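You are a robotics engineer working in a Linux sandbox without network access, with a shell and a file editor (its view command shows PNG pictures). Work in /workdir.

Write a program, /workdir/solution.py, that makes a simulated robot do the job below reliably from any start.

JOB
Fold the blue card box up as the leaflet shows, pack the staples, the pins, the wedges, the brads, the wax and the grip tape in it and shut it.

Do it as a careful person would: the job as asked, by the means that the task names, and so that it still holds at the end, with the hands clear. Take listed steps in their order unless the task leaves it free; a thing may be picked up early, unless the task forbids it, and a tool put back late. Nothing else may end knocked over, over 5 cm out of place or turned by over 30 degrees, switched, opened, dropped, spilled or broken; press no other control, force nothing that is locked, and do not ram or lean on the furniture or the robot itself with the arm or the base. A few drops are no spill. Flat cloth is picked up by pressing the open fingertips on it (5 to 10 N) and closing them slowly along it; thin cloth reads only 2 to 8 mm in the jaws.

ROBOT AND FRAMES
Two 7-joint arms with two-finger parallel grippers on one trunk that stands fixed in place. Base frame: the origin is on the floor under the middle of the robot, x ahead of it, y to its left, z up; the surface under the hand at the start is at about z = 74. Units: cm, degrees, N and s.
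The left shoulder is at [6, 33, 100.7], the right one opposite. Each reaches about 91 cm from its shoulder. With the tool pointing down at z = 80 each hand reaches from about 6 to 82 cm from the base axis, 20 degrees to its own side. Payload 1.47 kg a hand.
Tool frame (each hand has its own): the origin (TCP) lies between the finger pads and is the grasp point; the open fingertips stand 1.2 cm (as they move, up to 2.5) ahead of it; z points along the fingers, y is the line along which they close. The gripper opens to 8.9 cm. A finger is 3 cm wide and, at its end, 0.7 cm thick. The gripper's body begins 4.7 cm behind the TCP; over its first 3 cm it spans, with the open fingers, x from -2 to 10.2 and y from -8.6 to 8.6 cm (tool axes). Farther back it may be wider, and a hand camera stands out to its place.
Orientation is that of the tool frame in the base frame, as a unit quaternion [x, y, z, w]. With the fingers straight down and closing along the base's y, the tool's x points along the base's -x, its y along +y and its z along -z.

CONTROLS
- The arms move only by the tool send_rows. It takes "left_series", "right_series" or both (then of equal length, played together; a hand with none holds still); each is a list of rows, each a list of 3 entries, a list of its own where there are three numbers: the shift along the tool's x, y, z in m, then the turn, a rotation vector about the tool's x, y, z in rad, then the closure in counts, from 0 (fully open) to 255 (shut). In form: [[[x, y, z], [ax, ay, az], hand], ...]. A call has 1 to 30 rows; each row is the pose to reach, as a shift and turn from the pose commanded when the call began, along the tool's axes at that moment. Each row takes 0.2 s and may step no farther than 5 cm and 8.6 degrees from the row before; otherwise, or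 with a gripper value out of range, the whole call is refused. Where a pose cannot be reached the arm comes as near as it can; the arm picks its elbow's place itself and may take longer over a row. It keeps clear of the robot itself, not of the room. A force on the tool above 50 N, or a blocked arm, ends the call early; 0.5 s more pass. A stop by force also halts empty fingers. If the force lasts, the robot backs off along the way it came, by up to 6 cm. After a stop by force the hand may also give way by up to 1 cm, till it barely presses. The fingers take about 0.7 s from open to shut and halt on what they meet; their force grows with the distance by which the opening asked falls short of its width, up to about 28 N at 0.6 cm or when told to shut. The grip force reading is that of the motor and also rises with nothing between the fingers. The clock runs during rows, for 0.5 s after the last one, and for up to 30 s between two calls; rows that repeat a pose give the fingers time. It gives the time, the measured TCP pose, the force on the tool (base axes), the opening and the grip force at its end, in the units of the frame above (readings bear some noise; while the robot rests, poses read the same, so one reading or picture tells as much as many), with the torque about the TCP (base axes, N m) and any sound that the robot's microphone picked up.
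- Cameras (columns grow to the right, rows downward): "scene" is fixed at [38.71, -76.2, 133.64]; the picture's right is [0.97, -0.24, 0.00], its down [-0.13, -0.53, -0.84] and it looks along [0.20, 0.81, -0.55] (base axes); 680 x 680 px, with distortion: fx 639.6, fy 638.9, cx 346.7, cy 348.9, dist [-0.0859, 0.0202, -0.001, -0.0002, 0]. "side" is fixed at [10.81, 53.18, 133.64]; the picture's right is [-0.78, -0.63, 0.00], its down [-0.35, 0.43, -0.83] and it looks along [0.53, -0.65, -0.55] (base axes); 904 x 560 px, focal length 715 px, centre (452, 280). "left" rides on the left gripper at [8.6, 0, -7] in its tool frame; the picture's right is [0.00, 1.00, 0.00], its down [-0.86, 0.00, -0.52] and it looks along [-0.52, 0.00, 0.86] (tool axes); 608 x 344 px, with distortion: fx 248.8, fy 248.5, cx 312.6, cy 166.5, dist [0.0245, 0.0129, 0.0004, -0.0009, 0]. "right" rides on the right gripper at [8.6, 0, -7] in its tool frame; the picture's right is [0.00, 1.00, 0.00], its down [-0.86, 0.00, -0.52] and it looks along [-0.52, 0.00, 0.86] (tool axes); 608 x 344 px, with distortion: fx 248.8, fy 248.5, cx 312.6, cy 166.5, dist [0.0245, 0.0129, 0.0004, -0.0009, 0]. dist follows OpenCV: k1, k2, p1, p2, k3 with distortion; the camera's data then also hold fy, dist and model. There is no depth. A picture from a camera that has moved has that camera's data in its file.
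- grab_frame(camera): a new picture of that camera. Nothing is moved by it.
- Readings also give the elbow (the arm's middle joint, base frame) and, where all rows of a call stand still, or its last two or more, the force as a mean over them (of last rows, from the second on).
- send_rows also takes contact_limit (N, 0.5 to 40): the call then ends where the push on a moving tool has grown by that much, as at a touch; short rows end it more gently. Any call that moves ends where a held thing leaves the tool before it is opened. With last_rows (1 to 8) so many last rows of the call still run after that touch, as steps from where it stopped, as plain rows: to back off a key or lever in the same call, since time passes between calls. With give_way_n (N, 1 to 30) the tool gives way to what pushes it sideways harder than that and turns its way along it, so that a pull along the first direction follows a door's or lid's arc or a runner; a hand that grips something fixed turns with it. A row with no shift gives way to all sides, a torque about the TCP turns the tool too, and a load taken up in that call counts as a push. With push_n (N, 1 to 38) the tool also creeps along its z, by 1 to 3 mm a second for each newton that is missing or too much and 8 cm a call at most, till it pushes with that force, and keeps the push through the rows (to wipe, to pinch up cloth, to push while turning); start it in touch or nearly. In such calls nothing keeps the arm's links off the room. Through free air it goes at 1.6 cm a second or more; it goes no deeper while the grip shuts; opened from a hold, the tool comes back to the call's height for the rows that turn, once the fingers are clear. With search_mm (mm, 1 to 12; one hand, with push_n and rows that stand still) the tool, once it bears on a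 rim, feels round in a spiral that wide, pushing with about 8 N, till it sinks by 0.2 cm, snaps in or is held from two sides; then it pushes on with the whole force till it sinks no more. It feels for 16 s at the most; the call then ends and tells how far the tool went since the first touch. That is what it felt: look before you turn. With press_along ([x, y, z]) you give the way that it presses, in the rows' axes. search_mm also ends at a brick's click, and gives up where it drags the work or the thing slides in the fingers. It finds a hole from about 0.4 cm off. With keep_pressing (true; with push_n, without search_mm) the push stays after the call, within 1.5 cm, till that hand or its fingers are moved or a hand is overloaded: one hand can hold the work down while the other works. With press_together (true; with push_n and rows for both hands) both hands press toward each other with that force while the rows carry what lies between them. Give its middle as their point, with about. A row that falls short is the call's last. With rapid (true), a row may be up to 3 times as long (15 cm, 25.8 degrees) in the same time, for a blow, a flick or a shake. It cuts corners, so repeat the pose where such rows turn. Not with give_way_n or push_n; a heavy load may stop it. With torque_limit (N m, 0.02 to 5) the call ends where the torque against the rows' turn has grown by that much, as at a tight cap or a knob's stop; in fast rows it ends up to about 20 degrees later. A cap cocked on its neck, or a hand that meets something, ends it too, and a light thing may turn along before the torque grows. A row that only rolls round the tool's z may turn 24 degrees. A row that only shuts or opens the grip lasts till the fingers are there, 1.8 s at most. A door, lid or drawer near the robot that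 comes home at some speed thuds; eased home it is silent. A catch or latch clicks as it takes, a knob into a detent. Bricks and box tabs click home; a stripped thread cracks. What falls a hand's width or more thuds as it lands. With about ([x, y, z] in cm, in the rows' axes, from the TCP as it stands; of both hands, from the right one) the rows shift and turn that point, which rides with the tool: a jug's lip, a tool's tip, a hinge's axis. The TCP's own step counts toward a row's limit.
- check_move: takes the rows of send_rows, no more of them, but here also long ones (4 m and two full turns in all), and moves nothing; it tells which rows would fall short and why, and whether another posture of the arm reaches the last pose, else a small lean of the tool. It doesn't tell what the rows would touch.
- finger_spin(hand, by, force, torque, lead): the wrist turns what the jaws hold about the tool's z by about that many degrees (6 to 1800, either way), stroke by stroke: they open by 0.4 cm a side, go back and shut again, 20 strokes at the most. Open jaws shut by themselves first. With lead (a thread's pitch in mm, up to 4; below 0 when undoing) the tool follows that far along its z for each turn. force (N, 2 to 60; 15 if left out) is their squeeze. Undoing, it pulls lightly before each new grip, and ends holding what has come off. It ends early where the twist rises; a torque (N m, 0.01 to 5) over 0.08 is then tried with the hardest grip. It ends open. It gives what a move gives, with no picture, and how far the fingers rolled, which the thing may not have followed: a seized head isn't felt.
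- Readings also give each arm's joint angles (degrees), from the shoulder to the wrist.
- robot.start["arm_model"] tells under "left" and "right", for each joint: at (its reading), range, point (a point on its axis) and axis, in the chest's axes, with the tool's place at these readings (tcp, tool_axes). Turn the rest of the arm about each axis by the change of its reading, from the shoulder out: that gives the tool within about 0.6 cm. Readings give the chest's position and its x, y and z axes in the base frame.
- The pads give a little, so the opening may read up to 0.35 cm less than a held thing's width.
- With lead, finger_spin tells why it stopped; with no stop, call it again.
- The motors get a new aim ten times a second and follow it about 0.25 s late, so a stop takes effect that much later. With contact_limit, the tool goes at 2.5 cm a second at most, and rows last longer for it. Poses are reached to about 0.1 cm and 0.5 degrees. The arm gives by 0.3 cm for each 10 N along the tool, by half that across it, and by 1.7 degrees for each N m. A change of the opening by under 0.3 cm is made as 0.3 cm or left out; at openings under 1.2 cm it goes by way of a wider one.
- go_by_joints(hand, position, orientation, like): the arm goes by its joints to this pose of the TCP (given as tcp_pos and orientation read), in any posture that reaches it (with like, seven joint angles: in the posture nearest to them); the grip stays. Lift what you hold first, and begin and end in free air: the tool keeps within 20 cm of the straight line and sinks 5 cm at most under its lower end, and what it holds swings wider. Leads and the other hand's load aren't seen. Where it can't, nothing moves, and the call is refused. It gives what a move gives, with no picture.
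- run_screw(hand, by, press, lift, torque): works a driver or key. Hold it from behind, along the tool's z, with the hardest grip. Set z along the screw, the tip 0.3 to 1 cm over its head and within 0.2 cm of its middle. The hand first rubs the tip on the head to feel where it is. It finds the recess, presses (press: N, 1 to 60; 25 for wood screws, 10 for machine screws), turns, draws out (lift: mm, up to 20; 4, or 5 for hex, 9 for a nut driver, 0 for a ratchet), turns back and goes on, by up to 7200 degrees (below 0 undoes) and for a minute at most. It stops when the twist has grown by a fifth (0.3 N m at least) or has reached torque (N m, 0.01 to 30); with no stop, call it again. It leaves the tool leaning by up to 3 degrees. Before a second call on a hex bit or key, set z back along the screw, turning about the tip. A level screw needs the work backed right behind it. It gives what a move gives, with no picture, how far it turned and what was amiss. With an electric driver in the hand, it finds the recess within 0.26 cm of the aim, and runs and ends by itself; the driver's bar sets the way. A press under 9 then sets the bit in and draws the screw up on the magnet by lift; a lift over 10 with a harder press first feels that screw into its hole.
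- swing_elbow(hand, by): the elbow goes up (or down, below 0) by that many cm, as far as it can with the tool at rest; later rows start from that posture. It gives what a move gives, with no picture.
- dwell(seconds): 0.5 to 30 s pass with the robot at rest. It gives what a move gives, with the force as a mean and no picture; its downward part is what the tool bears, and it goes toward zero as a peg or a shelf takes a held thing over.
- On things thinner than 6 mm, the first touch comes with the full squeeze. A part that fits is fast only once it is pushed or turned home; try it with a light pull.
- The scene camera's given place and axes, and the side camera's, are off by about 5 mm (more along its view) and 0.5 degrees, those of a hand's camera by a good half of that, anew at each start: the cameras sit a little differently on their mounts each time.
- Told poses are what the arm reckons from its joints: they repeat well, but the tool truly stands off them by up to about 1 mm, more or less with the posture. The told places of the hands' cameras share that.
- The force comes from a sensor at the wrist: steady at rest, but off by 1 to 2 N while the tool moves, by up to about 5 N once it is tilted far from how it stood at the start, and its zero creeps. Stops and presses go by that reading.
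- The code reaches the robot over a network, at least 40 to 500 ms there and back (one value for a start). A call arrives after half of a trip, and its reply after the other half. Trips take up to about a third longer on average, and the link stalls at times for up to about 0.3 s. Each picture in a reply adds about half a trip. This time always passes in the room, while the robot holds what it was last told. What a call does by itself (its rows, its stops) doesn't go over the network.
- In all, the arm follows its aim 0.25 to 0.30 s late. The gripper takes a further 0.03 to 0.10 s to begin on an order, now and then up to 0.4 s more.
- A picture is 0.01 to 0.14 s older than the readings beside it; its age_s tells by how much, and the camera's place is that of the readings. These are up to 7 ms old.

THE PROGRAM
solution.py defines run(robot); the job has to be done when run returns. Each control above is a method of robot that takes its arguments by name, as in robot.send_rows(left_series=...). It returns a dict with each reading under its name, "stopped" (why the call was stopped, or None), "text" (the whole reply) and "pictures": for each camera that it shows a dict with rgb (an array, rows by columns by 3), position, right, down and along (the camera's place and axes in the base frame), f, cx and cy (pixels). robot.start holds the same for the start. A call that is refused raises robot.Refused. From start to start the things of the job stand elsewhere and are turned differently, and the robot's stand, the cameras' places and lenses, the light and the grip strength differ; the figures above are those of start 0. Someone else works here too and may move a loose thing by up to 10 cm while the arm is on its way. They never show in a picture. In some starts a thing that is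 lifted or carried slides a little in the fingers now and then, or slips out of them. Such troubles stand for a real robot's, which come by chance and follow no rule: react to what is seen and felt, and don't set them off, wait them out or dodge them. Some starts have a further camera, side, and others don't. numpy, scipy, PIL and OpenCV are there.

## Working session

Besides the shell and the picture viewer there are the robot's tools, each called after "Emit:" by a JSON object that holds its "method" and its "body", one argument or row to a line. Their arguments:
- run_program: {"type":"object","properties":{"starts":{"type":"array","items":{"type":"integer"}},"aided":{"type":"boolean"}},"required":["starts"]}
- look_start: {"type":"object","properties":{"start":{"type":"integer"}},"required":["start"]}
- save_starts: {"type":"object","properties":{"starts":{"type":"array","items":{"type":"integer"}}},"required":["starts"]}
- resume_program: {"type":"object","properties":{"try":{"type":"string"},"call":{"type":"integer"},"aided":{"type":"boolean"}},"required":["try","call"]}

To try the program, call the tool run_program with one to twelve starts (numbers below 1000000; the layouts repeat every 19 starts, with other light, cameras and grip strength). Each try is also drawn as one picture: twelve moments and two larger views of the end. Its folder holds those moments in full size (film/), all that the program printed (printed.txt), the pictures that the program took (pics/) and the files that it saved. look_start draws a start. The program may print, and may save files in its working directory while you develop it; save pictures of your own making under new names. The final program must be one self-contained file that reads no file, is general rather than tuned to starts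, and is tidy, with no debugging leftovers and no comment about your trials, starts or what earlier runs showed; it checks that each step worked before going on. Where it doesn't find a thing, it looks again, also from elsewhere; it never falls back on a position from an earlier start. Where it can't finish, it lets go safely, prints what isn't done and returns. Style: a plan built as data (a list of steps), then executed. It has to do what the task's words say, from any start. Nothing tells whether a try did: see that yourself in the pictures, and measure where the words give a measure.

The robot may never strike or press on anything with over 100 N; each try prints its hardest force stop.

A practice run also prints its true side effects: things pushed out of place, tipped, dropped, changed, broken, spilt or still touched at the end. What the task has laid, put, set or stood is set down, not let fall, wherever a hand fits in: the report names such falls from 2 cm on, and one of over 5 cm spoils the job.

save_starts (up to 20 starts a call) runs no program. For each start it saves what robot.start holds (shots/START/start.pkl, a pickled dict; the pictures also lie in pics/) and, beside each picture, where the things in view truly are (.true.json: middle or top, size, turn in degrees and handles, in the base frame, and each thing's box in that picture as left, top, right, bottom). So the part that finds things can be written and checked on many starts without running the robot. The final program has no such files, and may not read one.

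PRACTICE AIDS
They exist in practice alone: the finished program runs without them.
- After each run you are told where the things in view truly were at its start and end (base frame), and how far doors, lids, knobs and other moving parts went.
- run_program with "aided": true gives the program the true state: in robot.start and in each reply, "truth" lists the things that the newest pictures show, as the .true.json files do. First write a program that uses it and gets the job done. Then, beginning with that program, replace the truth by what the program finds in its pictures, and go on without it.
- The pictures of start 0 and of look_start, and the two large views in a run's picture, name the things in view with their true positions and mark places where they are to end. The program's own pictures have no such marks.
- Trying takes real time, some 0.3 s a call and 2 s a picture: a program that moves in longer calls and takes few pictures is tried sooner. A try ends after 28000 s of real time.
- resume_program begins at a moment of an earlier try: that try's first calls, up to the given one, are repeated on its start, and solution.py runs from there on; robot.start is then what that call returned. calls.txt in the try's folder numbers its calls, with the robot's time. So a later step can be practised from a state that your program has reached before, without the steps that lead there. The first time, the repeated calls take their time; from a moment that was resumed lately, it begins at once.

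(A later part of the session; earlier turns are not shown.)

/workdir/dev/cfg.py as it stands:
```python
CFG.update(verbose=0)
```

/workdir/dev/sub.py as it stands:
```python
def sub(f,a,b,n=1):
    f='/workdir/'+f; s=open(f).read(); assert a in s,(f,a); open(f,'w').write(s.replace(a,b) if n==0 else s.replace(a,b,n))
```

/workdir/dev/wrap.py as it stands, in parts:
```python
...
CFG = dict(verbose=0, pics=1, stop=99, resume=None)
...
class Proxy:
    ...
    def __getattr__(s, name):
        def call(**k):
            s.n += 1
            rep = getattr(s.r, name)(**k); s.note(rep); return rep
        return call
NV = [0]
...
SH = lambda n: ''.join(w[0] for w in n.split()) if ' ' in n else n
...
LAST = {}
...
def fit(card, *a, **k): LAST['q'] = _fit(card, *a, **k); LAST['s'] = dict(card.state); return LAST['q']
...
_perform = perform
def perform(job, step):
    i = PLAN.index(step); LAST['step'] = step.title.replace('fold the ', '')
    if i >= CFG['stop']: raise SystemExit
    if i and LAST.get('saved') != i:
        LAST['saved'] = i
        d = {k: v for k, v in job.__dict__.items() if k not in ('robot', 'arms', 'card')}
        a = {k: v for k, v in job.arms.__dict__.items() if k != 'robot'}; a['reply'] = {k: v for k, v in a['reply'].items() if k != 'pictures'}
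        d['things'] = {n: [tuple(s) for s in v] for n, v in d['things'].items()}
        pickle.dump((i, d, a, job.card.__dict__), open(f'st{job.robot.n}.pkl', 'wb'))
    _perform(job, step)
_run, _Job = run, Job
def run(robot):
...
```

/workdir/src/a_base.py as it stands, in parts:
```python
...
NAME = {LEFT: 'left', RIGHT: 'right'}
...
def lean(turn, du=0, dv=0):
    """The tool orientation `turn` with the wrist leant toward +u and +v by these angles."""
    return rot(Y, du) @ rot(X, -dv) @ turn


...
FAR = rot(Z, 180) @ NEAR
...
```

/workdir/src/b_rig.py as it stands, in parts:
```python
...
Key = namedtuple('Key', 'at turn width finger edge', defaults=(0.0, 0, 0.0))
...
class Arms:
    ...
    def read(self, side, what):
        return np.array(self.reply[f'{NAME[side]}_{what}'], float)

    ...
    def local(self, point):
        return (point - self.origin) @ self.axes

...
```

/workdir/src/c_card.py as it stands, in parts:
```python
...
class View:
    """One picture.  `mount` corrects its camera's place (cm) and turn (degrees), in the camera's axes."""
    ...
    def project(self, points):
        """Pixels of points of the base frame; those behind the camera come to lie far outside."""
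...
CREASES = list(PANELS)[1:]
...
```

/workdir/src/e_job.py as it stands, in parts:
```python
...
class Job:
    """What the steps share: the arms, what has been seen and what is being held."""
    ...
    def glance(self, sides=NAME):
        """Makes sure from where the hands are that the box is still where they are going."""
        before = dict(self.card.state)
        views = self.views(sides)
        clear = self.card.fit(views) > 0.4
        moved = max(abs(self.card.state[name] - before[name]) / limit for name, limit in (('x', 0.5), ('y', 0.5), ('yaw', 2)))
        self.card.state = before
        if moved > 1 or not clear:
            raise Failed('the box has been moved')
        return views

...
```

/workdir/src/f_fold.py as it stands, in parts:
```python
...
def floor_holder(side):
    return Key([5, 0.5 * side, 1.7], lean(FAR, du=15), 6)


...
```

Emit:
{"method": "run_program", "body": {
  "starts": [0,3,11,18],
  "aided": true
}}

```text
start 0: the program ran to its end; ended at 518 s after 222 calls; force stops 0; side effects: spares box is still touched; spares box inner is still touched; picture: runs/042_start0/film.png
truly, at the start (base frame, cm): blue card box middle [51.8, -9.8, 74.1], turned -82.0 degrees; staples middle [46.5, 16.9, 74.9], turned 155.0 degrees; blue card box inside top [52.0, -9.8, 74.3], turned -82.0 degrees; pins middle [55.9, -28.4, 74.9], turned 24.0 degrees; wedges middle [54.8, 11.3, 74.9], turned -66.0 degrees; brads middle [67.8, -27.7, 74.9], turned -109.0 degrees; wax middle [36.3, 7.8, 74.9], turned -33.0 degrees; grip tape middle [68.8, 13.6, 74.9], turned -176.0 degrees; blue card box left side middle [50.2, 1.2, 74.1], turned to 0.0 degrees (shut 90.0, open 0.0); blue card box left back ear middle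 [59.4, 2.5, 74.1], turned to 0.0 degrees (shut 90.0, open 0.0); blue card box left front ear middle [40.8, -0.2, 74.1], turned to -0.0 degrees (shut 90.0, open 0.0); blue card box right front ear middle [44.0, -22.1, 74.1], turned to -0.0 degrees (shut 90.0, open 0.0); blue card box left lid wing middle [68.6, 2.8, 74.1], turned to 0.0 degrees (shut 90.0, open 0.0); blue card box inner wall middle [37.2, -11.9, 74.1], turned to 0.0 degrees (shut 90.0, open 0.0); blue card box wall top middle [39.9, -11.5, 74.1], turned to -0.0 degrees (shut 90.0, open 0.0); blue card box front wall middle [42.6, -11.2, 74.1], turned to -0.0 degrees (shut 90.0, open 0.0)
truly, at the end (base frame, cm): blue card box middle [52.7, -9.3, 74.1], turned -83.0 degrees; staples middle [46.5, 16.9, 74.9], turned 155.0 degrees; blue card box inside top [52.8, -9.3, 74.3], turned -83.0 degrees; pins middle [55.9, -28.4, 74.9], turned 24.0 degrees; wedges middle [54.8, 11.3, 74.9], turned -66.0 degrees; brads middle [67.8, -27.7, 74.9], turned -109.0 degrees; wax middle [36.3, 7.8, 74.9], turned -33.0 degrees; grip tape middle [68.8, 13.6, 74.9], turned -176.0 degrees; blue card box inner wall middle [46.2, -10.0, 79.2], turned to 77.2 degrees (shut 90.0, open 0.0); blue card box wall top middle [43.7, -10.3, 78.8], turned to 38.4 degrees (shut 90.0, open 0.0); blue card box back wall middle [61.9, -8.2, 74.1], turned to 0.1 degrees (shut 90.0, open 0.0); blue card box front wall middle [44.7, -10.2, 76.3], turned to 63.3 degrees (shut 90.0, open 0.0); blue card box left front ear middle [45.5, -4.2, 76.7], turned to 90.5 degrees (shut 90.0, open 0.0); blue card box right front ear middle [46.8, -15.9, 76.7], turned to 90.6 degrees (shut 90.0, open 0.0); blue card box right back ear middle [62.9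, -17.0, 76.5], turned to 0.2 degrees (shut 90.0, open 0.0); blue card box left back ear middle [60.9, 0.5, 76.5], turned to 0.1 degrees (shut 90.0, open 0.0)
truly, parts that move: blue card box left side turns from 90 (shut) to 0 (open) degrees: 0 at the start, 0 to 130.6 on the way, 77.7 at the end; blue card box left back ear turns from 90 (shut) to 0 (open) degrees: 0 at the start, 0 to 0.1 on the way, 0.1 at the end; blue card box left front ear turns from 90 (shut) to 0 (open) degrees: -0 at the start, -0 to 155 on the way, 90.5 at the end; blue card box right front ear turns from 90 (shut) to 0 (open) degrees: -0 at the start, -0 to 155.7 on the way, 90.6 at the end; blue card box left lid wing turns from 90 (shut) to 0 (open) degrees: 0 at the start, 0 to 0.1 on the way, 0.1 at the end; blue card box inner wall turns from 90 (shut) to 0 (open) degrees: 0 at the start, 0 to 118.9 on the way, 77.2 at the end; blue card box wall top turns from 90 (shut) to 0 (open) degrees: -0 at the start, -0 to 67 on the way, 38.4 at the end; blue card box front wall turns from 90 (shut) to 0 (open) degrees: -0 at the start, -0.1 to 92.8 on the way, 63.3 at the end
  [18 t=24 v1] find the blank: q=0.93 err(0.1,0.1,0)
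  [46 t=99 v2] left side up: q=0.89 err(0.1,0.0,0) ls=76/78
  [75 t=174 v3] right side up: q=0.88 err(0.0,0.1,-0) ls=74/74 rs=75/78
  [97 t=220 v4] left front ear in: q=0.88 err(0.1,0.2,-0) ls=78/78 lfe=87/86 rs=74/78
  [120 t=269 v5] right front ear in: q=0.89 err(0.1,0.2,-0) ls=77/78 lfe=87/85 rs=77/78 rfe=88/87
  [152 t=338 v6] front wall up: q=0.86 err(0.1,0.2,-0) fw=43 wt=24 ls=76/76 lfe=87/86 rs=74/77 rfe=88/86
   reach[174] left hand out of reach, approached as far as the arm can row 3 (row 3: the arm would meet the other arm; short by 1.7 cm and 0.0 degrees) [54.2, 35.1, -8.3, 97.3, 6.3, 47.8, -39.0] [20.2, 45.9, 3.7, 82.3, 1.1, 65.6, 15.1]
Trouble in "fold the inner wall in": left hand out of reach, approached as far as the arm can
   reach[175] left hand out of reach, approached as far as the arm can row 1 (row 1: the arm would meet the other arm; short by 1.4 cm and 0.0 degrees) [54.2, 35.1, -8.3, 97.3, 6.3, 47.8, -39.0] [20.2, 45.9, 3.7, 82.3, 1.1, 65.6, 15.1]
Trouble in standing back: left hand out of reach, approached as far as the arm can
Trouble in "fold the inner wall in": stopped (right hand): the held thing left the tool; the commanded pose is now the measured one
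  [184 t=409 v7] inner wall in: q=0.78 err(0.1,0.3,-1) fw=54 wt=62/36 iw=0/66 ls=79/78 lfe=33/86 rs=68/78 rfe=58/87
Trouble in "fold the inner wall in": the fingers have not closed on the card
   reach[203] left hand out of reach, approached as far as the arm can row 3 (row 3: the arm would meet the other arm; short by 0.6 cm and 0.0 degrees) [48.8, 32.7, -1.7, 99.2, 1.1, 48.1, -37.2] [20.1, 44.9, 4.2, 84.0, 1.5, 64.8, 16.3]
Trouble in standing back: left hand out of reach, approached as far as the arm can
Trouble in "fold the inner wall in": the fingers have not closed on the card
   reach[222] left hand out of reach, approached as far as the arm can row 3 (row 3: the arm would meet the other arm; short by 0.5 cm and 0.0 degrees) [37.7, 33.3, 11.0, 98.8, -8.1, 48.7, -31.3] [20.0, 44.9, 4.3, 84.1, 1.3, 64.7, 16.4]
Trouble in standing back: left hand out of reach, approached as far as the arm can
Not done: fold the inner wall in; fold the left back ear in; fold the right back ear in; fold the back wall up; fold the wings in; fold the tuck in; pack the staples; pack the pins; pack the wedges; pack the brads; pack the wax; pack the grip tape; shut the lid
calls 222 sim 518 real 410

start 3: the program ran to its end; ended at 531 s after 237 calls; force stops 0; side effects: none; picture: runs/042_start3/film.png
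truly, at the start (base frame, cm): blue card box middle [45.9, -11.1, 74.1], turned -123.0 degrees; staples middle [31.6, 6.2, 74.9], turned -73.0 degrees; blue card box inside top [46.1, -11.2, 74.3], turned -123.0 degrees; pins middle [35.4, -32.6, 74.9], turned 94.0 degrees; wedges middle [54.2, 9.2, 74.9], turned 93.0 degrees; brads middle [62.6, -38.6, 74.9], turned -114.0 degrees; wax middle [32.0, -40.6, 74.9], turned -112.0 degrees; grip tape middle [47.3, 12.3, 74.9], turned -91.0 degrees; blue card box left front ear middle [43.9, 3.4, 74.1], turned to -0.0 degrees (shut 90.0, open 0.0); stop collar middle [50.5, -48.0, 74.6], turned -90.0 degrees; blue card box right lid wing middle [56.0, -29.4, 74.1], turned to 0.0 degrees (shut 90.0, open 0.0); blue card box left side middle [51.9, -1.7, 74.1], turned to 0.0 degrees (shut 90.0, open 0.0); leather grip middle [42.5, -48.0, 74.9], turned -90.0 degrees; blue card box right back ear middle [47.8, -25.4, 74.1], turned to 0.0 degrees (shut 90.0, open 0.0); cap nut middle [59.0, -47.5, 75.0], turned -90.0 degrees; blue card box front wall middle [38.1, -6.0, 74.1], turned to -0.0 degrees (shut 90.0, open 0.0)
truly, at the end (base frame, cm): blue card box middle [46.7, -10.3, 74.1], turned -122.0 degrees; staples middle [31.6, 6.2, 74.9], turned -73.0 degrees; blue card box inside top [46.8, -10.4, 74.3], turned -122.0 degrees; pins middle [35.4, -32.6, 74.9], turned 94.0 degrees; wedges middle [54.2, 9.2, 74.9], turned 93.0 degrees; brads middle [62.6, -38.6, 74.9], turned -114.0 degrees; wax middle [32.0, -40.6, 74.9], turned -112.0 degrees; grip tape middle [47.3, 12.3, 74.9], turned -91.0 degrees; blue card box left side middle [51.6, -2.6, 76.5], turned to 78.5 degrees (shut 90.0, open 0.0); blue card box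 left back ear middle [59.4, -7.5, 76.5], turned to 0.1 degrees (shut 90.0, open 0.0); blue card box right side middle [41.8, -18.1, 76.5], turned to 77.7 degrees (shut 90.0, open 0.0); blue card box right back ear middle [49.7, -23.0, 76.5], turned to 0.2 degrees (shut 90.0, open 0.0); blue card box left front ear middle [44.2, -1.3, 77.1], turned to 84.2 degrees (shut 90.0, open 0.0); blue card box right front ear middle [37.5, -12.0, 77.1], turned to 84.5 degrees (shut 90.0, open 0.0); blue card box inner wall middle [40.0, -6.1, 79.8], turned to 69.6 degrees (shut 90.0, open 0.0); blue card box wall top middle [38.3, -5.0, 78.3], turned to 28.5 degrees (shut 90.0, open 0.0)
truly, parts that move: blue card box left front ear turns from 90 (shut) to 0 (open) degrees: -0 at the start, -0 to 153.3 on the way, 84.2 at the end; blue card box right lid wing turns from 90 (shut) to 0 (open) degrees: 0 at the start, 0 to 0.1 on the way, 0.1 at the end; blue card box left side turns from 90 (shut) to 0 (open) degrees: 0 at the start, 0 to 131.8 on the way, 78.5 at the end; blue card box right back ear turns from 90 (shut) to 0 (open) degrees: 0 at the start, 0 to 0.2 on the way, 0.2 at the end; blue card box front wall turns from 90 (shut) to 0 (open) degrees: -0 at the start, -0.1 to 93.4 on the way, 52.3 at the end; blue card box right side turns from 90 (shut) to 0 (open) degrees: 0 at the start, 0 to 130.6 on the way, 77.7 at the end; blue card box right front ear turns from 90 (shut) to 0 (open) degrees: -0 at the start, -0 to 153.1 on the way, 84.5 at the end; blue card box back wall turns from 90 (shut) to 0 (open) degrees: -0 at the start, -0.1 to 2.6 on the way, 0 at the end
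  [18 t=22 v1] find the blank: q=0.96 err(0.0,0.0,0)
  [45 t=91 v2] left side up: q=0.90 err(-0.0,0.0,0) ls=75/78
  [73 t=160 v3] right side up: q=0.95 err(0.1,0.1,-0) ls=73/74 rs=75/78
  [95 t=203 v4] left front ear in: q=0.94 err(0.1,0.1,-1) ls=78/78 lfe=87/85 rs=74/77
  [119 t=249 v5] right front ear in: q=0.92 err(0.1,0.1,-1) ls=78/78 lfe=87/84 rs=77/78 rfe=89/88
  [152 t=318 v6] front wall up: q=0.87 err(0.1,0.1,-0) fw=43 wt=20 ls=76/76 lfe=86/84 rs=74/76 rfe=90/88
Trouble in "fold the inner wall in": the fingers have not closed on the card
  [177 t=381 v7] inner wall in: q=0.79 err(-0.1,0.1,-1) fw=43/52 wt=20/28 iw=0/27 ls=76/78 lfe=86/85 rs=74/78 rfe=90/88
Trouble in standing back: the left arm does not reach far enough
  [204 t=444 v8] inner wall in: q=0.46 err(-0.0,-0.3,-1) fw=90/50 wt=90/28 iw=90/70 ls=90/78 lfe=90/85 rs=90/78
Trouble in "fold the inner wall in": the left arm does not reach far enough
  [205 t=446 v9] inner wall in: q=0.46 err(-0.0,-0.3,-1) fw=90/50 wt=90/28 iw=90/70 ls=90/78 lfe=90/85 rs=90/78
Trouble in standing back: the left arm does not reach far enough
Trouble in "fold the inner wall in": the fingers have not closed on the card
  [228 t=508 v10] inner wall in: q=0.55 err(0.4,-0.8,-2) fw=90/52 wt=90/28 iw=90/70 ls=90/78 lfe=90/84 rs=90/78 rfe=90/84
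Trouble in standing back: the left arm does not reach far enough
   glance v11 q=0.53 d= [-0.32  0.95  1.27]
Trouble in "fold the inner wall in": the box has been moved
   reach[237] left hand out of reach, approached as far as the arm can row 10 (row 10: joint 3 at its end (1 is at the shoulder); short by 0.1 cm and 6.0 degrees) [-149.3, -13.3, 174.9, 128.0, -47.5, -8.9, -47.3] [-2.8, -13.7, 9.7, 136.3, 13.7, 62.1, 68.4]
  [237 t=531 v12] inner wall in: q=0.53 err(0.4,-0.8,-2) fw=90/52 wt=90/28 iw=90/70 ls=90/78 lfe=90/84 rs=90/78 rfe=90/84
Trouble in standing back: left hand out of reach, approached as far as the arm can
Not done: fold the inner wall in; fold the left back ear in; fold the right back ear in; fold the back wall up; fold the wings in; fold the tuck in; pack the staples; pack the pins; pack the wedges; pack the brads; pack the wax; pack the grip tape; shut the lid
calls 237 sim 531 real 417

start 11: the program ran to its end; ended at 186 s after 93 calls; force stops 0; side effects: none; picture: runs/042_start11/film.png
truly, at the start (base frame, cm): blue card box middle [42.3, 1.9, 74.1], turned -58.0 degrees; staples middle [41.0, 20.7, 74.9], turned -61.0 degrees; blue card box inside top [42.5, 2.0, 74.3], turned -58.0 degrees; pins middle [35.8, -26.4, 74.9], turned 158.0 degrees; wedges middle [58.1, 27.9, 74.9], turned 24.0 degrees; brads middle [37.0, -17.5, 74.9], turned 70.0 degrees; wax middle [57.2, -18.7, 74.9], turned -22.0 degrees; grip tape middle [40.1, 29.5, 74.9], turned -24.0 degrees; blue card box left back ear middle [44.3, 16.2, 74.1], turned to 0.0 degrees (shut 90.0, open 0.0); blue card box left side middle [36.4, 11.2, 74.1], turned to 0.0 degrees (shut 90.0, open 0.0); blue card box right front ear middle [40.3,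 -12.5, 74.1], turned to -0.0 degrees (shut 90.0, open 0.0); blue card box left lid wing middle [52.5, 20.2, 74.1], turned to 0.0 degrees (shut 90.0, open 0.0); blue card box front wall middle [34.5, -3.1, 74.1], turned to -0.0 degrees (shut 90.0, open 0.0); blue card box wall top middle [32.2, -4.6, 74.1], turned to -0.0 degrees (shut 90.0, open 0.0); blue card box inner wall middle [29.9, -6.0, 74.1], turned to 0.0 degrees (shut 90.0, open 0.0); blue card box back wall middle [50.2, 6.9, 74.1], turned to -0.0 degrees (shut 90.0, open 0.0)
truly, at the end (base frame, cm): blue card box middle [42.5, 1.8, 74.1], turned -57.0 degrees; staples middle [41.0, 20.7, 74.9], turned -61.0 degrees; blue card box inside top [42.6, 1.9, 74.3], turned -57.0 degrees; pins middle [35.8, -26.4, 74.9], turned 158.0 degrees; wedges middle [58.1, 27.9, 74.9], turned 24.0 degrees; brads middle [37.0, -17.5, 74.9], turned 70.0 degrees; wax middle [57.2, -18.7, 74.9], turned -22.0 degrees; grip tape middle [40.1, 29.5, 74.9], turned -24.0 degrees; blue card box left side middle [37.6, 9.5, 76.5], turned to 78.2 degrees (shut 90.0, open 0.0); blue card box left back ear middle [45.4, 14.5, 76.5], turned to 0.1 degrees (shut 90.0, open 0.0); blue card box right side middle [48.4, -7.5, 74.2], turned to 0.1 degrees (shut 90.0, open 0.0); blue card box right back ear middle [56.2, -2.5, 74.2], turned to 0.1 degrees (shut 90.0, open 0.0); blue card box left front ear middle [29.6, 4.4, 76.5], turned to 0.0 degrees (shut 90.0, open 0.0); blue card box right front ear middle [40.4, -12.6, 74.2], turned to -0.0 degrees (shut 90.0, open 0.0); blue card box back wall middle [50.3, 6.9, 74.2], turned to 0.0 degrees (shut 90.0, open 0.0); blue card box left lid wing middle [52.6, 20.2, 74.2], turned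 to 0.0 degrees (shut 90.0, open 0.0)
truly, parts that move: blue card box left back ear turns from 90 (shut) to 0 (open) degrees: 0 at the start, 0 to 0.1 on the way, 0.1 at the end; blue card box left side turns from 90 (shut) to 0 (open) degrees: 0 at the start, 0 to 131.8 on the way, 78.2 at the end; blue card box right front ear turns from 90 (shut) to 0 (open) degrees: -0 at the start, -0 to -0 on the way, -0 at the end; blue card box left lid wing turns from 90 (shut) to 0 (open) degrees: 0 at the start, 0 to 0 on the way, 0 at the end; blue card box front wall turns from 90 (shut) to 0 (open) degrees: -0 at the start, -0 to -0 on the way, 0 at the end; blue card box wall top turns from 90 (shut) to 0 (open) degrees: -0 at the start, -0 to -0 on the way, -0 at the end; blue card box inner wall turns from 90 (shut) to 0 (open) degrees: 0 at the start, 0 to 0 on the way, 0 at the end; blue card box back wall turns from 90 (shut) to 0 (open) degrees: -0 at the start, -0 to 0.1 on the way, 0 at the end
  [18 t=21 v1] find the blank: q=0.86 err(0.1,-0.0,0)
  [45 t=88 v2] left side up: q=0.82 err(0.0,-0.1,-0) ls=75/78
   glance v3 q=0.37 d= [-0.01 -0.04 -0.01]
Trouble in "fold the right side up": the box has been moved
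  [57 t=113 v4] right side up: q=0.81 err(0.0,-0.1,-0) ls=74/78
   glance v5 q=0.36 d= [-0.03 -0.05 -0.07]
Trouble in "fold the right side up": the box has been moved
  [69 t=137 v6] right side up: q=0.81 err(0.0,-0.0,-0) ls=75/78
   glance v7 q=0.37 d= [-0.04 -0.06 -0.09]
Trouble in "fold the right side up": the box has been moved
  [81 t=161 v8] right side up: q=0.81 err(0.0,-0.1,-0) ls=75/78
   glance v9 q=0.37 d= [-0.03 -0.05 -0.07]
Trouble in "fold the right side up": the box has been moved
  [93 t=185 v10] right side up: q=0.80 err(0.0,-0.0,-0) ls=74/78
Not done: fold the right side up; fold the left front ear in; fold the right front ear in; fold the front wall up; fold the inner wall in; fold the left back ear in; fold the right back ear in; fold the back wall up; fold the wings in; fold the tuck in; pack the staples; pack the pins; pack the wedges; pack the brads; pack the wax; pack the grip tape; shut the lid
calls 93 sim 185 real 154

start 18: the program ran to its end; ended at 559 s after 268 calls; force stops 0; side effects: none; picture: runs/042_start18/film.png
truly, at the start (base frame, cm): blue card box middle [35.9, 5.8, 74.1], turned -81.0 degrees; staples middle [65.2, 27.6, 74.9], turned -96.0 degrees; blue card box inside top [36.1, 5.9, 74.3], turned -81.0 degrees; pins middle [24.7, -12.1, 74.9], turned 166.0 degrees; wedges middle [45.4, 32.0, 74.9], turned 92.0 degrees; brads middle [38.1, -12.4, 74.9], turned 160.0 degrees; wax middle [51.5, -9.4, 74.9], turned -179.0 degrees; grip tape middle [25.8, 34.4, 74.9], turned 151.0 degrees; blue card box right side middle [37.7, -5.1, 74.1], turned to 0.0 degrees (shut 90.0, open 0.0); blue card box right back ear middle [46.8, -3.5, 74.1], turned to 0.0 degrees (shut 90.0, open 0.0); blue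 card box left back ear middle [43.2, 18.3, 74.1], turned to 0.0 degrees (shut 90.0, open 0.0); blue card box right front ear middle [28.3, -6.6, 74.1], turned to -0.0 degrees (shut 90.0, open 0.0); blue card box left side middle [34.1, 16.8, 74.1], turned to 0.0 degrees (shut 90.0, open 0.0); blue card box back wall middle [45.1, 7.4, 74.1], turned to -0.0 degrees (shut 90.0, open 0.0); blue card box left lid wing middle [52.4, 18.7, 74.1], turned to 0.0 degrees (shut 90.0, open 0.0); blue card box front wall middle [26.7, 4.3, 74.1], turned to -0.0 degrees (shut 90.0, open 0.0)
truly, at the end (base frame, cm): blue card box middle [37.3, 5.5, 74.1], turned -81.0 degrees; staples middle [65.2, 27.6, 74.9], turned -96.0 degrees; blue card box inside top [37.4, 5.5, 74.3], turned -81.0 degrees; pins middle [24.7, -12.1, 74.9], turned 166.0 degrees; wedges middle [45.4, 32.0, 74.9], turned 92.0 degrees; brads middle [38.1, -12.4, 74.9], turned 160.0 degrees; wax middle [51.5, -9.4, 74.9], turned -179.0 degrees; grip tape middle [25.8, 34.4, 74.9], turned 151.0 degrees; blue card box right side middle [38.7, -3.5, 76.5], turned to 77.3 degrees (shut 90.0, open 0.0); blue card box left side middle [35.8, 14.5, 76.5], turned to 79.0 degrees (shut 90.0, open 0.0); blue card box right back ear middle [47.9, -2.1, 76.5], turned to 0.2 degrees (shut 90.0, open 0.0); blue card box left back ear middle [45.0, 16.0, 76.5], turned to 0.1 degrees (shut 90.0, open 0.0); blue card box right front ear middle [31.5, -1.8, 77.1], turned to 84.1 degrees (shut 90.0, open 0.0); blue card box left front ear middle [29.5, 10.6, 77.1], turned to 84.0 degrees (shut 90.0, open 0.0); blue card box inner wall middle [29.5, 4.3, 79.8], turned to 68.1 degrees (shut 90.0, open 0.0); blue card box wall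 top middle [27.5, 4.0, 78.3], turned to 31.2 degrees (shut 90.0, open 0.0)
truly, parts that move: blue card box right side turns from 90 (shut) to 0 (open) degrees: 0 at the start, 0 to 130 on the way, 77.3 at the end; blue card box right back ear turns from 90 (shut) to 0 (open) degrees: 0 at the start, 0 to 0.2 on the way, 0.2 at the end; blue card box left back ear turns from 90 (shut) to 0 (open) degrees: 0 at the start, 0 to 0.2 on the way, 0.1 at the end; blue card box right front ear turns from 90 (shut) to 0 (open) degrees: -0 at the start, -0 to 152.3 on the way, 84.1 at the end; blue card box left side turns from 90 (shut) to 0 (open) degrees: 0 at the start, 0 to 132.6 on the way, 79 at the end; blue card box back wall turns from 90 (shut) to 0 (open) degrees: -0 at the start, -0.1 to 2 on the way, 0 at the end; blue card box left lid wing turns from 90 (shut) to 0 (open) degrees: 0 at the start, 0 to 0.1 on the way, 0.1 at the end; blue card box front wall turns from 90 (shut) to 0 (open) degrees: -0 at the start, -0.1 to 93.3 on the way, 52.2 at the end
  [18 t=21 v1] find the blank: q=0.82 err(0.1,-0.1,1)
  [47 t=90 v2] left side up: q=0.78 err(0.1,-0.1,-0) ls=77/79
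  [75 t=158 v3] right side up: q=0.77 err(0.1,0.1,-1) ls=76/75 rs=70/77
  [97 t=200 v4] left front ear in: q=0.78 err(0.1,0.1,-1) ls=79/79 lfe=82/84 rs=70/77
  [118 t=240 v5] right front ear in: q=0.78 err(0.1,0.0,-1) ls=79/79 lfe=82/84 rs=74/77 rfe=85/84
  [153 t=307 v6] front wall up: q=0.71 err(0.1,0.1,-1) fw=46 wt=12 ls=77/76 lfe=81/84 rs=72/75 rfe=85/84
Trouble in "fold the inner wall in": the fingers have not closed on the card
  [179 t=366 v7] inner wall in: q=0.82 err(0.1,0.1,-1) fw=53 wt=49/29 iw=0/25 ls=80/79 lfe=81/84 rs=75/77 rfe=85/84
  [208 t=425 v8] inner wall in: q=0.85 err(0.1,0.1,-0) fw=48 wt=37/31 iw=61/68 ls=80/79 lfe=45/84 rs=76/77 rfe=51/84
Trouble in "fold the inner wall in": the right side is at 76 degrees
  [212 t=427 v9] inner wall in: q=0.86 err(0.1,0.1,-0) fw=51 wt=25/31 iw=72/68 ls=80/79 lfe=56/84 rs=75/77 rfe=52/84
Trouble in "fold the inner wall in": the fingers have not closed on the card
  [240 t=493 v10] inner wall in: q=0.86 err(0.1,0.0,-0) fw=53 wt=25/31 iw=73/68 ls=80/79 lfe=58/84 rs=76/77 rfe=52/84
Trouble in "fold the inner wall in": the fingers have not closed on the card
  [268 t=558 v11] inner wall in: q=0.87 err(0.1,0.1,-0) fw=53 wt=24/31 iw=73/68 ls=80/79 lfe=58/84 rs=76/77 rfe=53/84
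Not done: fold the inner wall in; fold the left back ear in; fold the right back ear in; fold the back wall up; fold the wings in; fold the tuck in; pack the staples; pack the pins; pack the wedges; pack the brads; pack the wax; pack the grip tape; shut the lid
calls 268 sim 558 real 455
```

```bash
cd /workdir; python3 - <<'EOF'
exec(open('/workdir/dev/sub.py').read())
sub('src/f_fold.py',"Key([5, 0.5 * side, 1.7], lean(FAR, du=15), 6)","Key([5, 0.5 * side, 1.7], lean(FAR, du=12, dv=20 * side))")
sub('src/e_job.py',"self.card.fit(views) > 0.4","self.card.fit(views) > 0.22")
sub('dev/wrap.py',"""    return r
Job.views""","""    if CFG.get('trace'):
        fr = sys._getframe(1)
        while fr.f_code.co_name in ('travel', 'shift', 'grip', 'move'): fr = fr.f_back
        if fr.f_code.co_name in CFG['trace']:
            ims = []; n0 = arms.robot.n
            for cam in CFG.get('cams', ['scene']):
                if cam in NAME: cam = NAME[cam]
                v = View(arms.robot.r.grab_frame(camera=cam)['pictures'][cam], cam) if 0 else None
                rep = arms.robot.grab_frame(camera=cam); v = View(rep['pictures'][cam], cam); im = v.rgb[:, :, ::-1].astype(np.uint8)
                if cam in ('scene', 'side'):
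                    c = v.project(arms.origin + arms.axes @ CFG.get('focus', [-7, 0, 4])); x, y = int(np.clip(c[0] - 100, 0, im.shape[1] - 200)), int(np.clip(c[1] - 86, 0, im.shape[0] - 172))
                    im = cv2.resize(im[y:y + 172, x:x + 200], (400, 344), interpolation=cv2.INTER_CUBIC)
                ims.append(im)
            NT[0] += 1; im = np.hstack(ims); cv2.putText(im, f'{NT[0]}', (5, 20), 0, 0.7, (0, 0, 255), 2); cv2.imwrite(f't{NT[0]:03d}.jpg', im)
            T = arms.robot.truth
            print(f'      t{NT[0]}', *(f"{SH(c)}={T[c][1]['now']:.0f}" for c in CREASES if c in T and T[c][0] > n0 and c in CFG.get('show', CREASES)), 'box', arms.local(np.array(T['blue card box'][1]['centre'])).round(1), T['blue card box'][1].get('tilt'))
    return r
NT = [0]
Job.views""")
sub('dev/wrap.py',"""    _perform(job, step)
""","""    LAST['n', i] = LAST.get(('n', i), 0) + 1
    if LAST['n', i] > CFG.get('tries', 9): raise SystemExit
    _perform(job, step)
""")
EOF
cat > dev/tr.py <<'EOF'
import sys,glob,cv2,numpy as np,os
d=sorted(glob.glob('/workdir/runs/*'))[-1] if sys.argv[1]=='-' else glob.glob(f'/workdir/runs/{sys.argv[1]}*')[0]
fs=[d+'/t%03d.jpg'%int(a) for a in sys.argv[2:]] or sorted(glob.glob(d+'/t0*.jpg'))
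ims=[cv2.imread(f) for f in fs if os.path.exists(f)]; n=max(1,1650//ims[0].shape[1]); ims=ims[:n*4]
while len(ims)%n: ims.append(0*ims[0])
cv2.imwrite('/tmp/m.png',np.vstack([np.hstack(ims[i:i+n]) for i in range(0,len(ims),n)]))
EOF
dev/b "verbose=2, resume=('042_start18',153), stop=7, tries=1, trace=['fold_inner_wall'], show=['front wall','wall top','inner wall']"
```

```text
(no output)
```

Emit:
{"method": "resume_program", "body": {
  "try": "042_start18",
  "call": 153,
  "aided": true
}}

```text
start 18: the program ran to its end; ended at 365 s after 29 calls; force stops 0; side effects: none; picture: runs/043_start18/film.png
truly, at the start (base frame, cm): blue card box middle [35.9, 5.8, 74.1], turned -81.0 degrees; staples middle [65.2, 27.6, 74.9], turned -96.0 degrees; blue card box inside top [36.1, 5.9, 74.3], turned -81.0 degrees; pins middle [24.7, -12.1, 74.9], turned 166.0 degrees; wedges middle [45.4, 32.0, 74.9], turned 92.0 degrees; brads middle [38.1, -12.4, 74.9], turned 160.0 degrees; wax middle [51.5, -9.4, 74.9], turned -179.0 degrees; grip tape middle [25.8, 34.4, 74.9], turned 151.0 degrees; blue card box right side middle [37.7, -5.1, 74.1], turned to 0.0 degrees (shut 90.0, open 0.0); blue card box right back ear middle [46.8, -3.5, 74.1], turned to 0.0 degrees (shut 90.0, open 0.0); blue card box left back ear middle [43.2, 18.3, 74.1], turned to 0.0 degrees (shut 90.0, open 0.0); blue card box right front ear middle [28.3, -6.6, 74.1], turned to -0.0 degrees (shut 90.0, open 0.0); blue card box left side middle [34.1, 16.8, 74.1], turned to 0.0 degrees (shut 90.0, open 0.0); blue card box back wall middle [45.1, 7.4, 74.1], turned to -0.0 degrees (shut 90.0, open 0.0); blue card box left lid wing middle [52.4, 18.7, 74.1], turned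 to 0.0 degrees (shut 90.0, open 0.0); blue card box front wall middle [26.7, 4.3, 74.1], turned to -0.0 degrees (shut 90.0, open 0.0)
truly, at the end (base frame, cm): blue card box middle [36.8, 5.8, 74.1], turned -80.0 degrees; staples middle [65.2, 27.6, 74.9], turned -96.0 degrees; blue card box inside top [37.0, 5.8, 74.3], turned -80.0 degrees; pins middle [24.7, -12.1, 74.9], turned 166.0 degrees; wedges middle [45.4, 32.0, 74.9], turned 92.0 degrees; brads middle [38.1, -12.4, 74.9], turned 160.0 degrees; wax middle [51.5, -9.4, 74.9], turned -179.0 degrees; grip tape middle [25.8, 34.4, 74.9], turned 151.0 degrees; blue card box right side middle [38.3, -3.2, 76.5], turned to 77.3 degrees (shut 90.0, open 0.0); blue card box left side middle [35.3, 14.8, 76.5], turned to 79.0 degrees (shut 90.0, open 0.0); blue card box right back ear middle [47.5, -1.7, 76.5], turned to 0.2 degrees (shut 90.0, open 0.0); blue card box left back ear middle [44.4, 16.3, 76.5], turned to 0.2 degrees (shut 90.0, open 0.0); blue card box right front ear middle [31.1, -1.6, 77.1], turned to 84.1 degrees (shut 90.0, open 0.0); blue card box left front ear middle [29.0, 10.8, 77.1], turned to 84.0 degrees (shut 90.0, open 0.0); blue card box inner wall middle [29.2, 4.5, 79.5], turned to 65.1 degrees (shut 90.0, open 0.0); blue card box wall top middle [27.1, 4.2, 78.3], turned to 39.9 degrees (shut 90.0, open 0.0)
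truly, parts that move: blue card box right side turns from 90 (shut) to 0 (open) degrees: 0 at the start, 0 to 130 on the way, 77.3 at the end; blue card box right back ear turns from 90 (shut) to 0 (open) degrees: 0 at the start, 0 to 0.2 on the way, 0.2 at the end; blue card box left back ear turns from 90 (shut) to 0 (open) degrees: 0 at the start, 0 to 0.2 on the way, 0.2 at the end; blue card box right front ear turns from 90 (shut) to 0 (open) degrees: -0 at the start, -0 to 152.3 on the way, 84.1 at the end; blue card box left side turns from 90 (shut) to 0 (open) degrees: 0 at the start, 0 to 132.6 on the way, 79 at the end; blue card box back wall turns from 90 (shut) to 0 (open) degrees: -0 at the start, -0 to 2 on the way, 0.1 at the end; blue card box left lid wing turns from 90 (shut) to 0 (open) degrees: 0 at the start, 0 to 0.1 on the way, 0.1 at the end; blue card box front wall turns from 90 (shut) to 0 (open) degrees: -0 at the start, -0.1 to 93.2 on the way, 51.8 at the end
    unwind right [ 51. -15.  35. 151. -55.  44.  28.]
    unwind left [ 48.  -2. -23. 133.  29.  51.  18.]
    #156 approach:632 r [-16.42  -0.03   5.53] d[-0.01 -0.03  0.04] F[ 0.  1. -0.] w4.00 l [5.04 0.59 1.69] d[ 0.04  0.09 -0.01] F[-0.  1.  0.] w0.00
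   glance v1 q=0.61 d= [-0.07 -0.03  0.11]
    #160 hold_down:639 l [5.03 0.6  0.95] d[0.03 0.1  0.02] F[-0.  1. -0.] w0.00
    #161 hold_down:639 l [5.08 0.55 0.57] d[0.08 0.05 0.43] F[-3.  4. 10.] w0.00
    #162 hold_down:639 l [5.11 0.53 0.54] d[0.11 0.03 0.81] F[-5.  5. 18.] w0.00
    #163 fold_inner_wall:831 r [-7.35 -0.02  6.92] d[-0.03 -0.02  0.03] F[-1.  1.  0.] w4.00
      t1 fw=85 wt=30 iw=3 box [ 0.  -0.3  0.2] 0
    #165 fold_inner_wall:835 r [-5.78  0.09  5.  ] d[0.07 0.09 0.44] F[-1. -1.  9.] w3.81
      t2 fw=93 wt=59 iw=13 box [-0.1 -0.2  0.1] 0
    #167 fold_inner_wall:835 r [-5.17  0.13  4.55] d[0.53 0.13 1.65] F[ -3. -10.  34.] w3.85
      t3 fw=92 wt=38 iw=63 box [-0.1 -0.2  0.1] 0
    #169 fold_inner_wall:835 r [-5.17  0.22  1.3 ] d[-0.17  0.22  0.6 ] F[-4.  0. 11.] w5.03
      t4 fw=90 wt=65 iw=73 box [-0.1 -0.1  0.1] 0
    #171 fold_inner_wall:835 r [-5.72  0.2   1.23] d[0.58 0.2  0.53] F[8. 4. 4.] w4.03
      t5 fw=90 wt=70 iw=110 box [-0.1 -0.2  0.1] 0
    #173 pinch:649 r [-5.76  0.12  1.26] d[0.84 0.12 0.56] F[11.  3.  4.] w4.03
    #174 pinch:650 r [-5.81  0.1   1.27] d[0.79 0.1  0.57] F[10.  1.  6.] w4.00
Trouble in "fold the inner wall in": the fingers have not closed on the card
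    #175 let_go:676 r [-6.52 -0.05  0.81] d[ 0.08 -0.05  0.11] F[4. 0. 3.] w4.07
    #176 let_go:680 r [-6.63  0.01 18.99] d[-0.03  0.01 -0.01] F[0. 0. 0.] w3.96
    #177 let_go:680 l [ 6.19  3.03 19.  ] d[-0.01  0.04  0.  ] F[-0.  1.  0.] w0.00
    #179 look:585 l [ 2.99 14.07 16.97] d[-0.01  0.07 -0.03] F[-0.  1.  0.] w0.00 r [  2.99 -13.98  16.97] d[-0.01  0.02 -0.03] F[ 0. -0. -0.] w0.00
  [182 t=365 v2] inner wall in: q=0.69 err(0.1,0.1,-1) fw=83 wt=18/40 iw=0/65 ls=80/79 lfe=29/84 rs=80/77 rfe=60/84
calls 182 sim 365 real 59
```

```bash
cd /workdir; head -30 runs/043*/printed.txt | cut -c1-150; python3 dev/tr.py -
```

```text
    unwind right [ 51. -15.  35. 151. -55.  44.  28.]
    unwind left [ 48.  -2. -23. 133.  29.  51.  18.]
    #156 approach:632 r [-16.42  -0.03   5.53] d[-0.01 -0.03  0.04] F[ 0.  1. -0.] w4.00 l [5.04 0.59 1.69] d[ 0.04  0.09 -0.01] F[-0.  1.  0.] w0.00
   glance v1 q=0.61 d= [-0.07 -0.03  0.11]
    #160 hold_down:639 l [5.03 0.6  0.95] d[0.03 0.1  0.02] F[-0.  1. -0.] w0.00
    #161 hold_down:639 l [5.08 0.55 0.57] d[0.08 0.05 0.43] F[-3.  4. 10.] w0.00
    #162 hold_down:639 l [5.11 0.53 0.54] d[0.11 0.03 0.81] F[-5.  5. 18.] w0.00
    #163 fold_inner_wall:831 r [-7.35 -0.02  6.92] d[-0.03 -0.02  0.03] F[-1.  1.  0.] w4.00
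      t1 fw=85 wt=30 iw=3 box [ 0.  -0.3  0.2] 0
    #165 fold_inner_wall:835 r [-5.78  0.09  5.  ] d[0.07 0.09 0.44] F[-1. -1.  9.] w3.81
      t2 fw=93 wt=59 iw=13 box [-0.1 -0.2  0.1] 0
    #167 fold_inner_wall:835 r [-5.17  0.13  4.55] d[0.53 0.13 1.65] F[ -3. -10.  34.] w3.85
      t3 fw=92 wt=38 iw=63 box [-0.1 -0.2  0.1] 0
    #169 fold_inner_wall:835 r [-5.17  0.22  1.3 ] d[-0.17  0.22  0.6 ] F[-4.  0. 11.] w5.03
      t4 fw=90 wt=65 iw=73 box [-0.1 -0.1  0.1] 0
    #171 fold_inner_wall:835 r [-5.72  0.2   1.23] d[0.58 0.2  0.53] F[8. 4. 4.] w4.03
      t5 fw=90 wt=70 iw=110 box [-0.1 -0.2  0.1] 0
    #173 pinch:649 r [-5.76  0.12  1.26] d[0.84 0.12 0.56] F[11.  3.  4.] w4.03
    #174 pinch:650 r [-5.81  0.1   1.27] d[0.79 0.1  0.57] F[10.  1.  6.] w4.00
Trouble in "fold the inner wall in": the fingers have not closed on the card
    #175 let_go:676 r [-6.52 -0.05  0.81] d[ 0.08 -0.05  0.11] F[4. 0. 3.] w4.07
    #176 let_go:680 r [-6.63  0.01 18.99] d[-0.03  0.01 -0.01] F[0. 0. 0.] w3.96
    #177 let_go:680 l [ 6.19  3.03 19.  ] d[-0.01  0.04  0.  ] F[-0.  1.  0.] w0.00
    #179 look:585 l [ 2.99 14.07 16.97] d[-0.01  0.07 -0.03] F[-0.  1.  0.] w0.00 r [  2.99 -13.98  16.97] d[-0.01  0.02 -0.03] F[ 0. -0. -0.] w0.00
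  [182 t=365 v2] inner wall in: q=0.69 err(0.1,0.1,-1) fw=83 wt=18/40 iw=0/65 ls=80/79 lfe=29/84 rs=80/77 rfe=60/84
calls 182 sim 365 real 59
```

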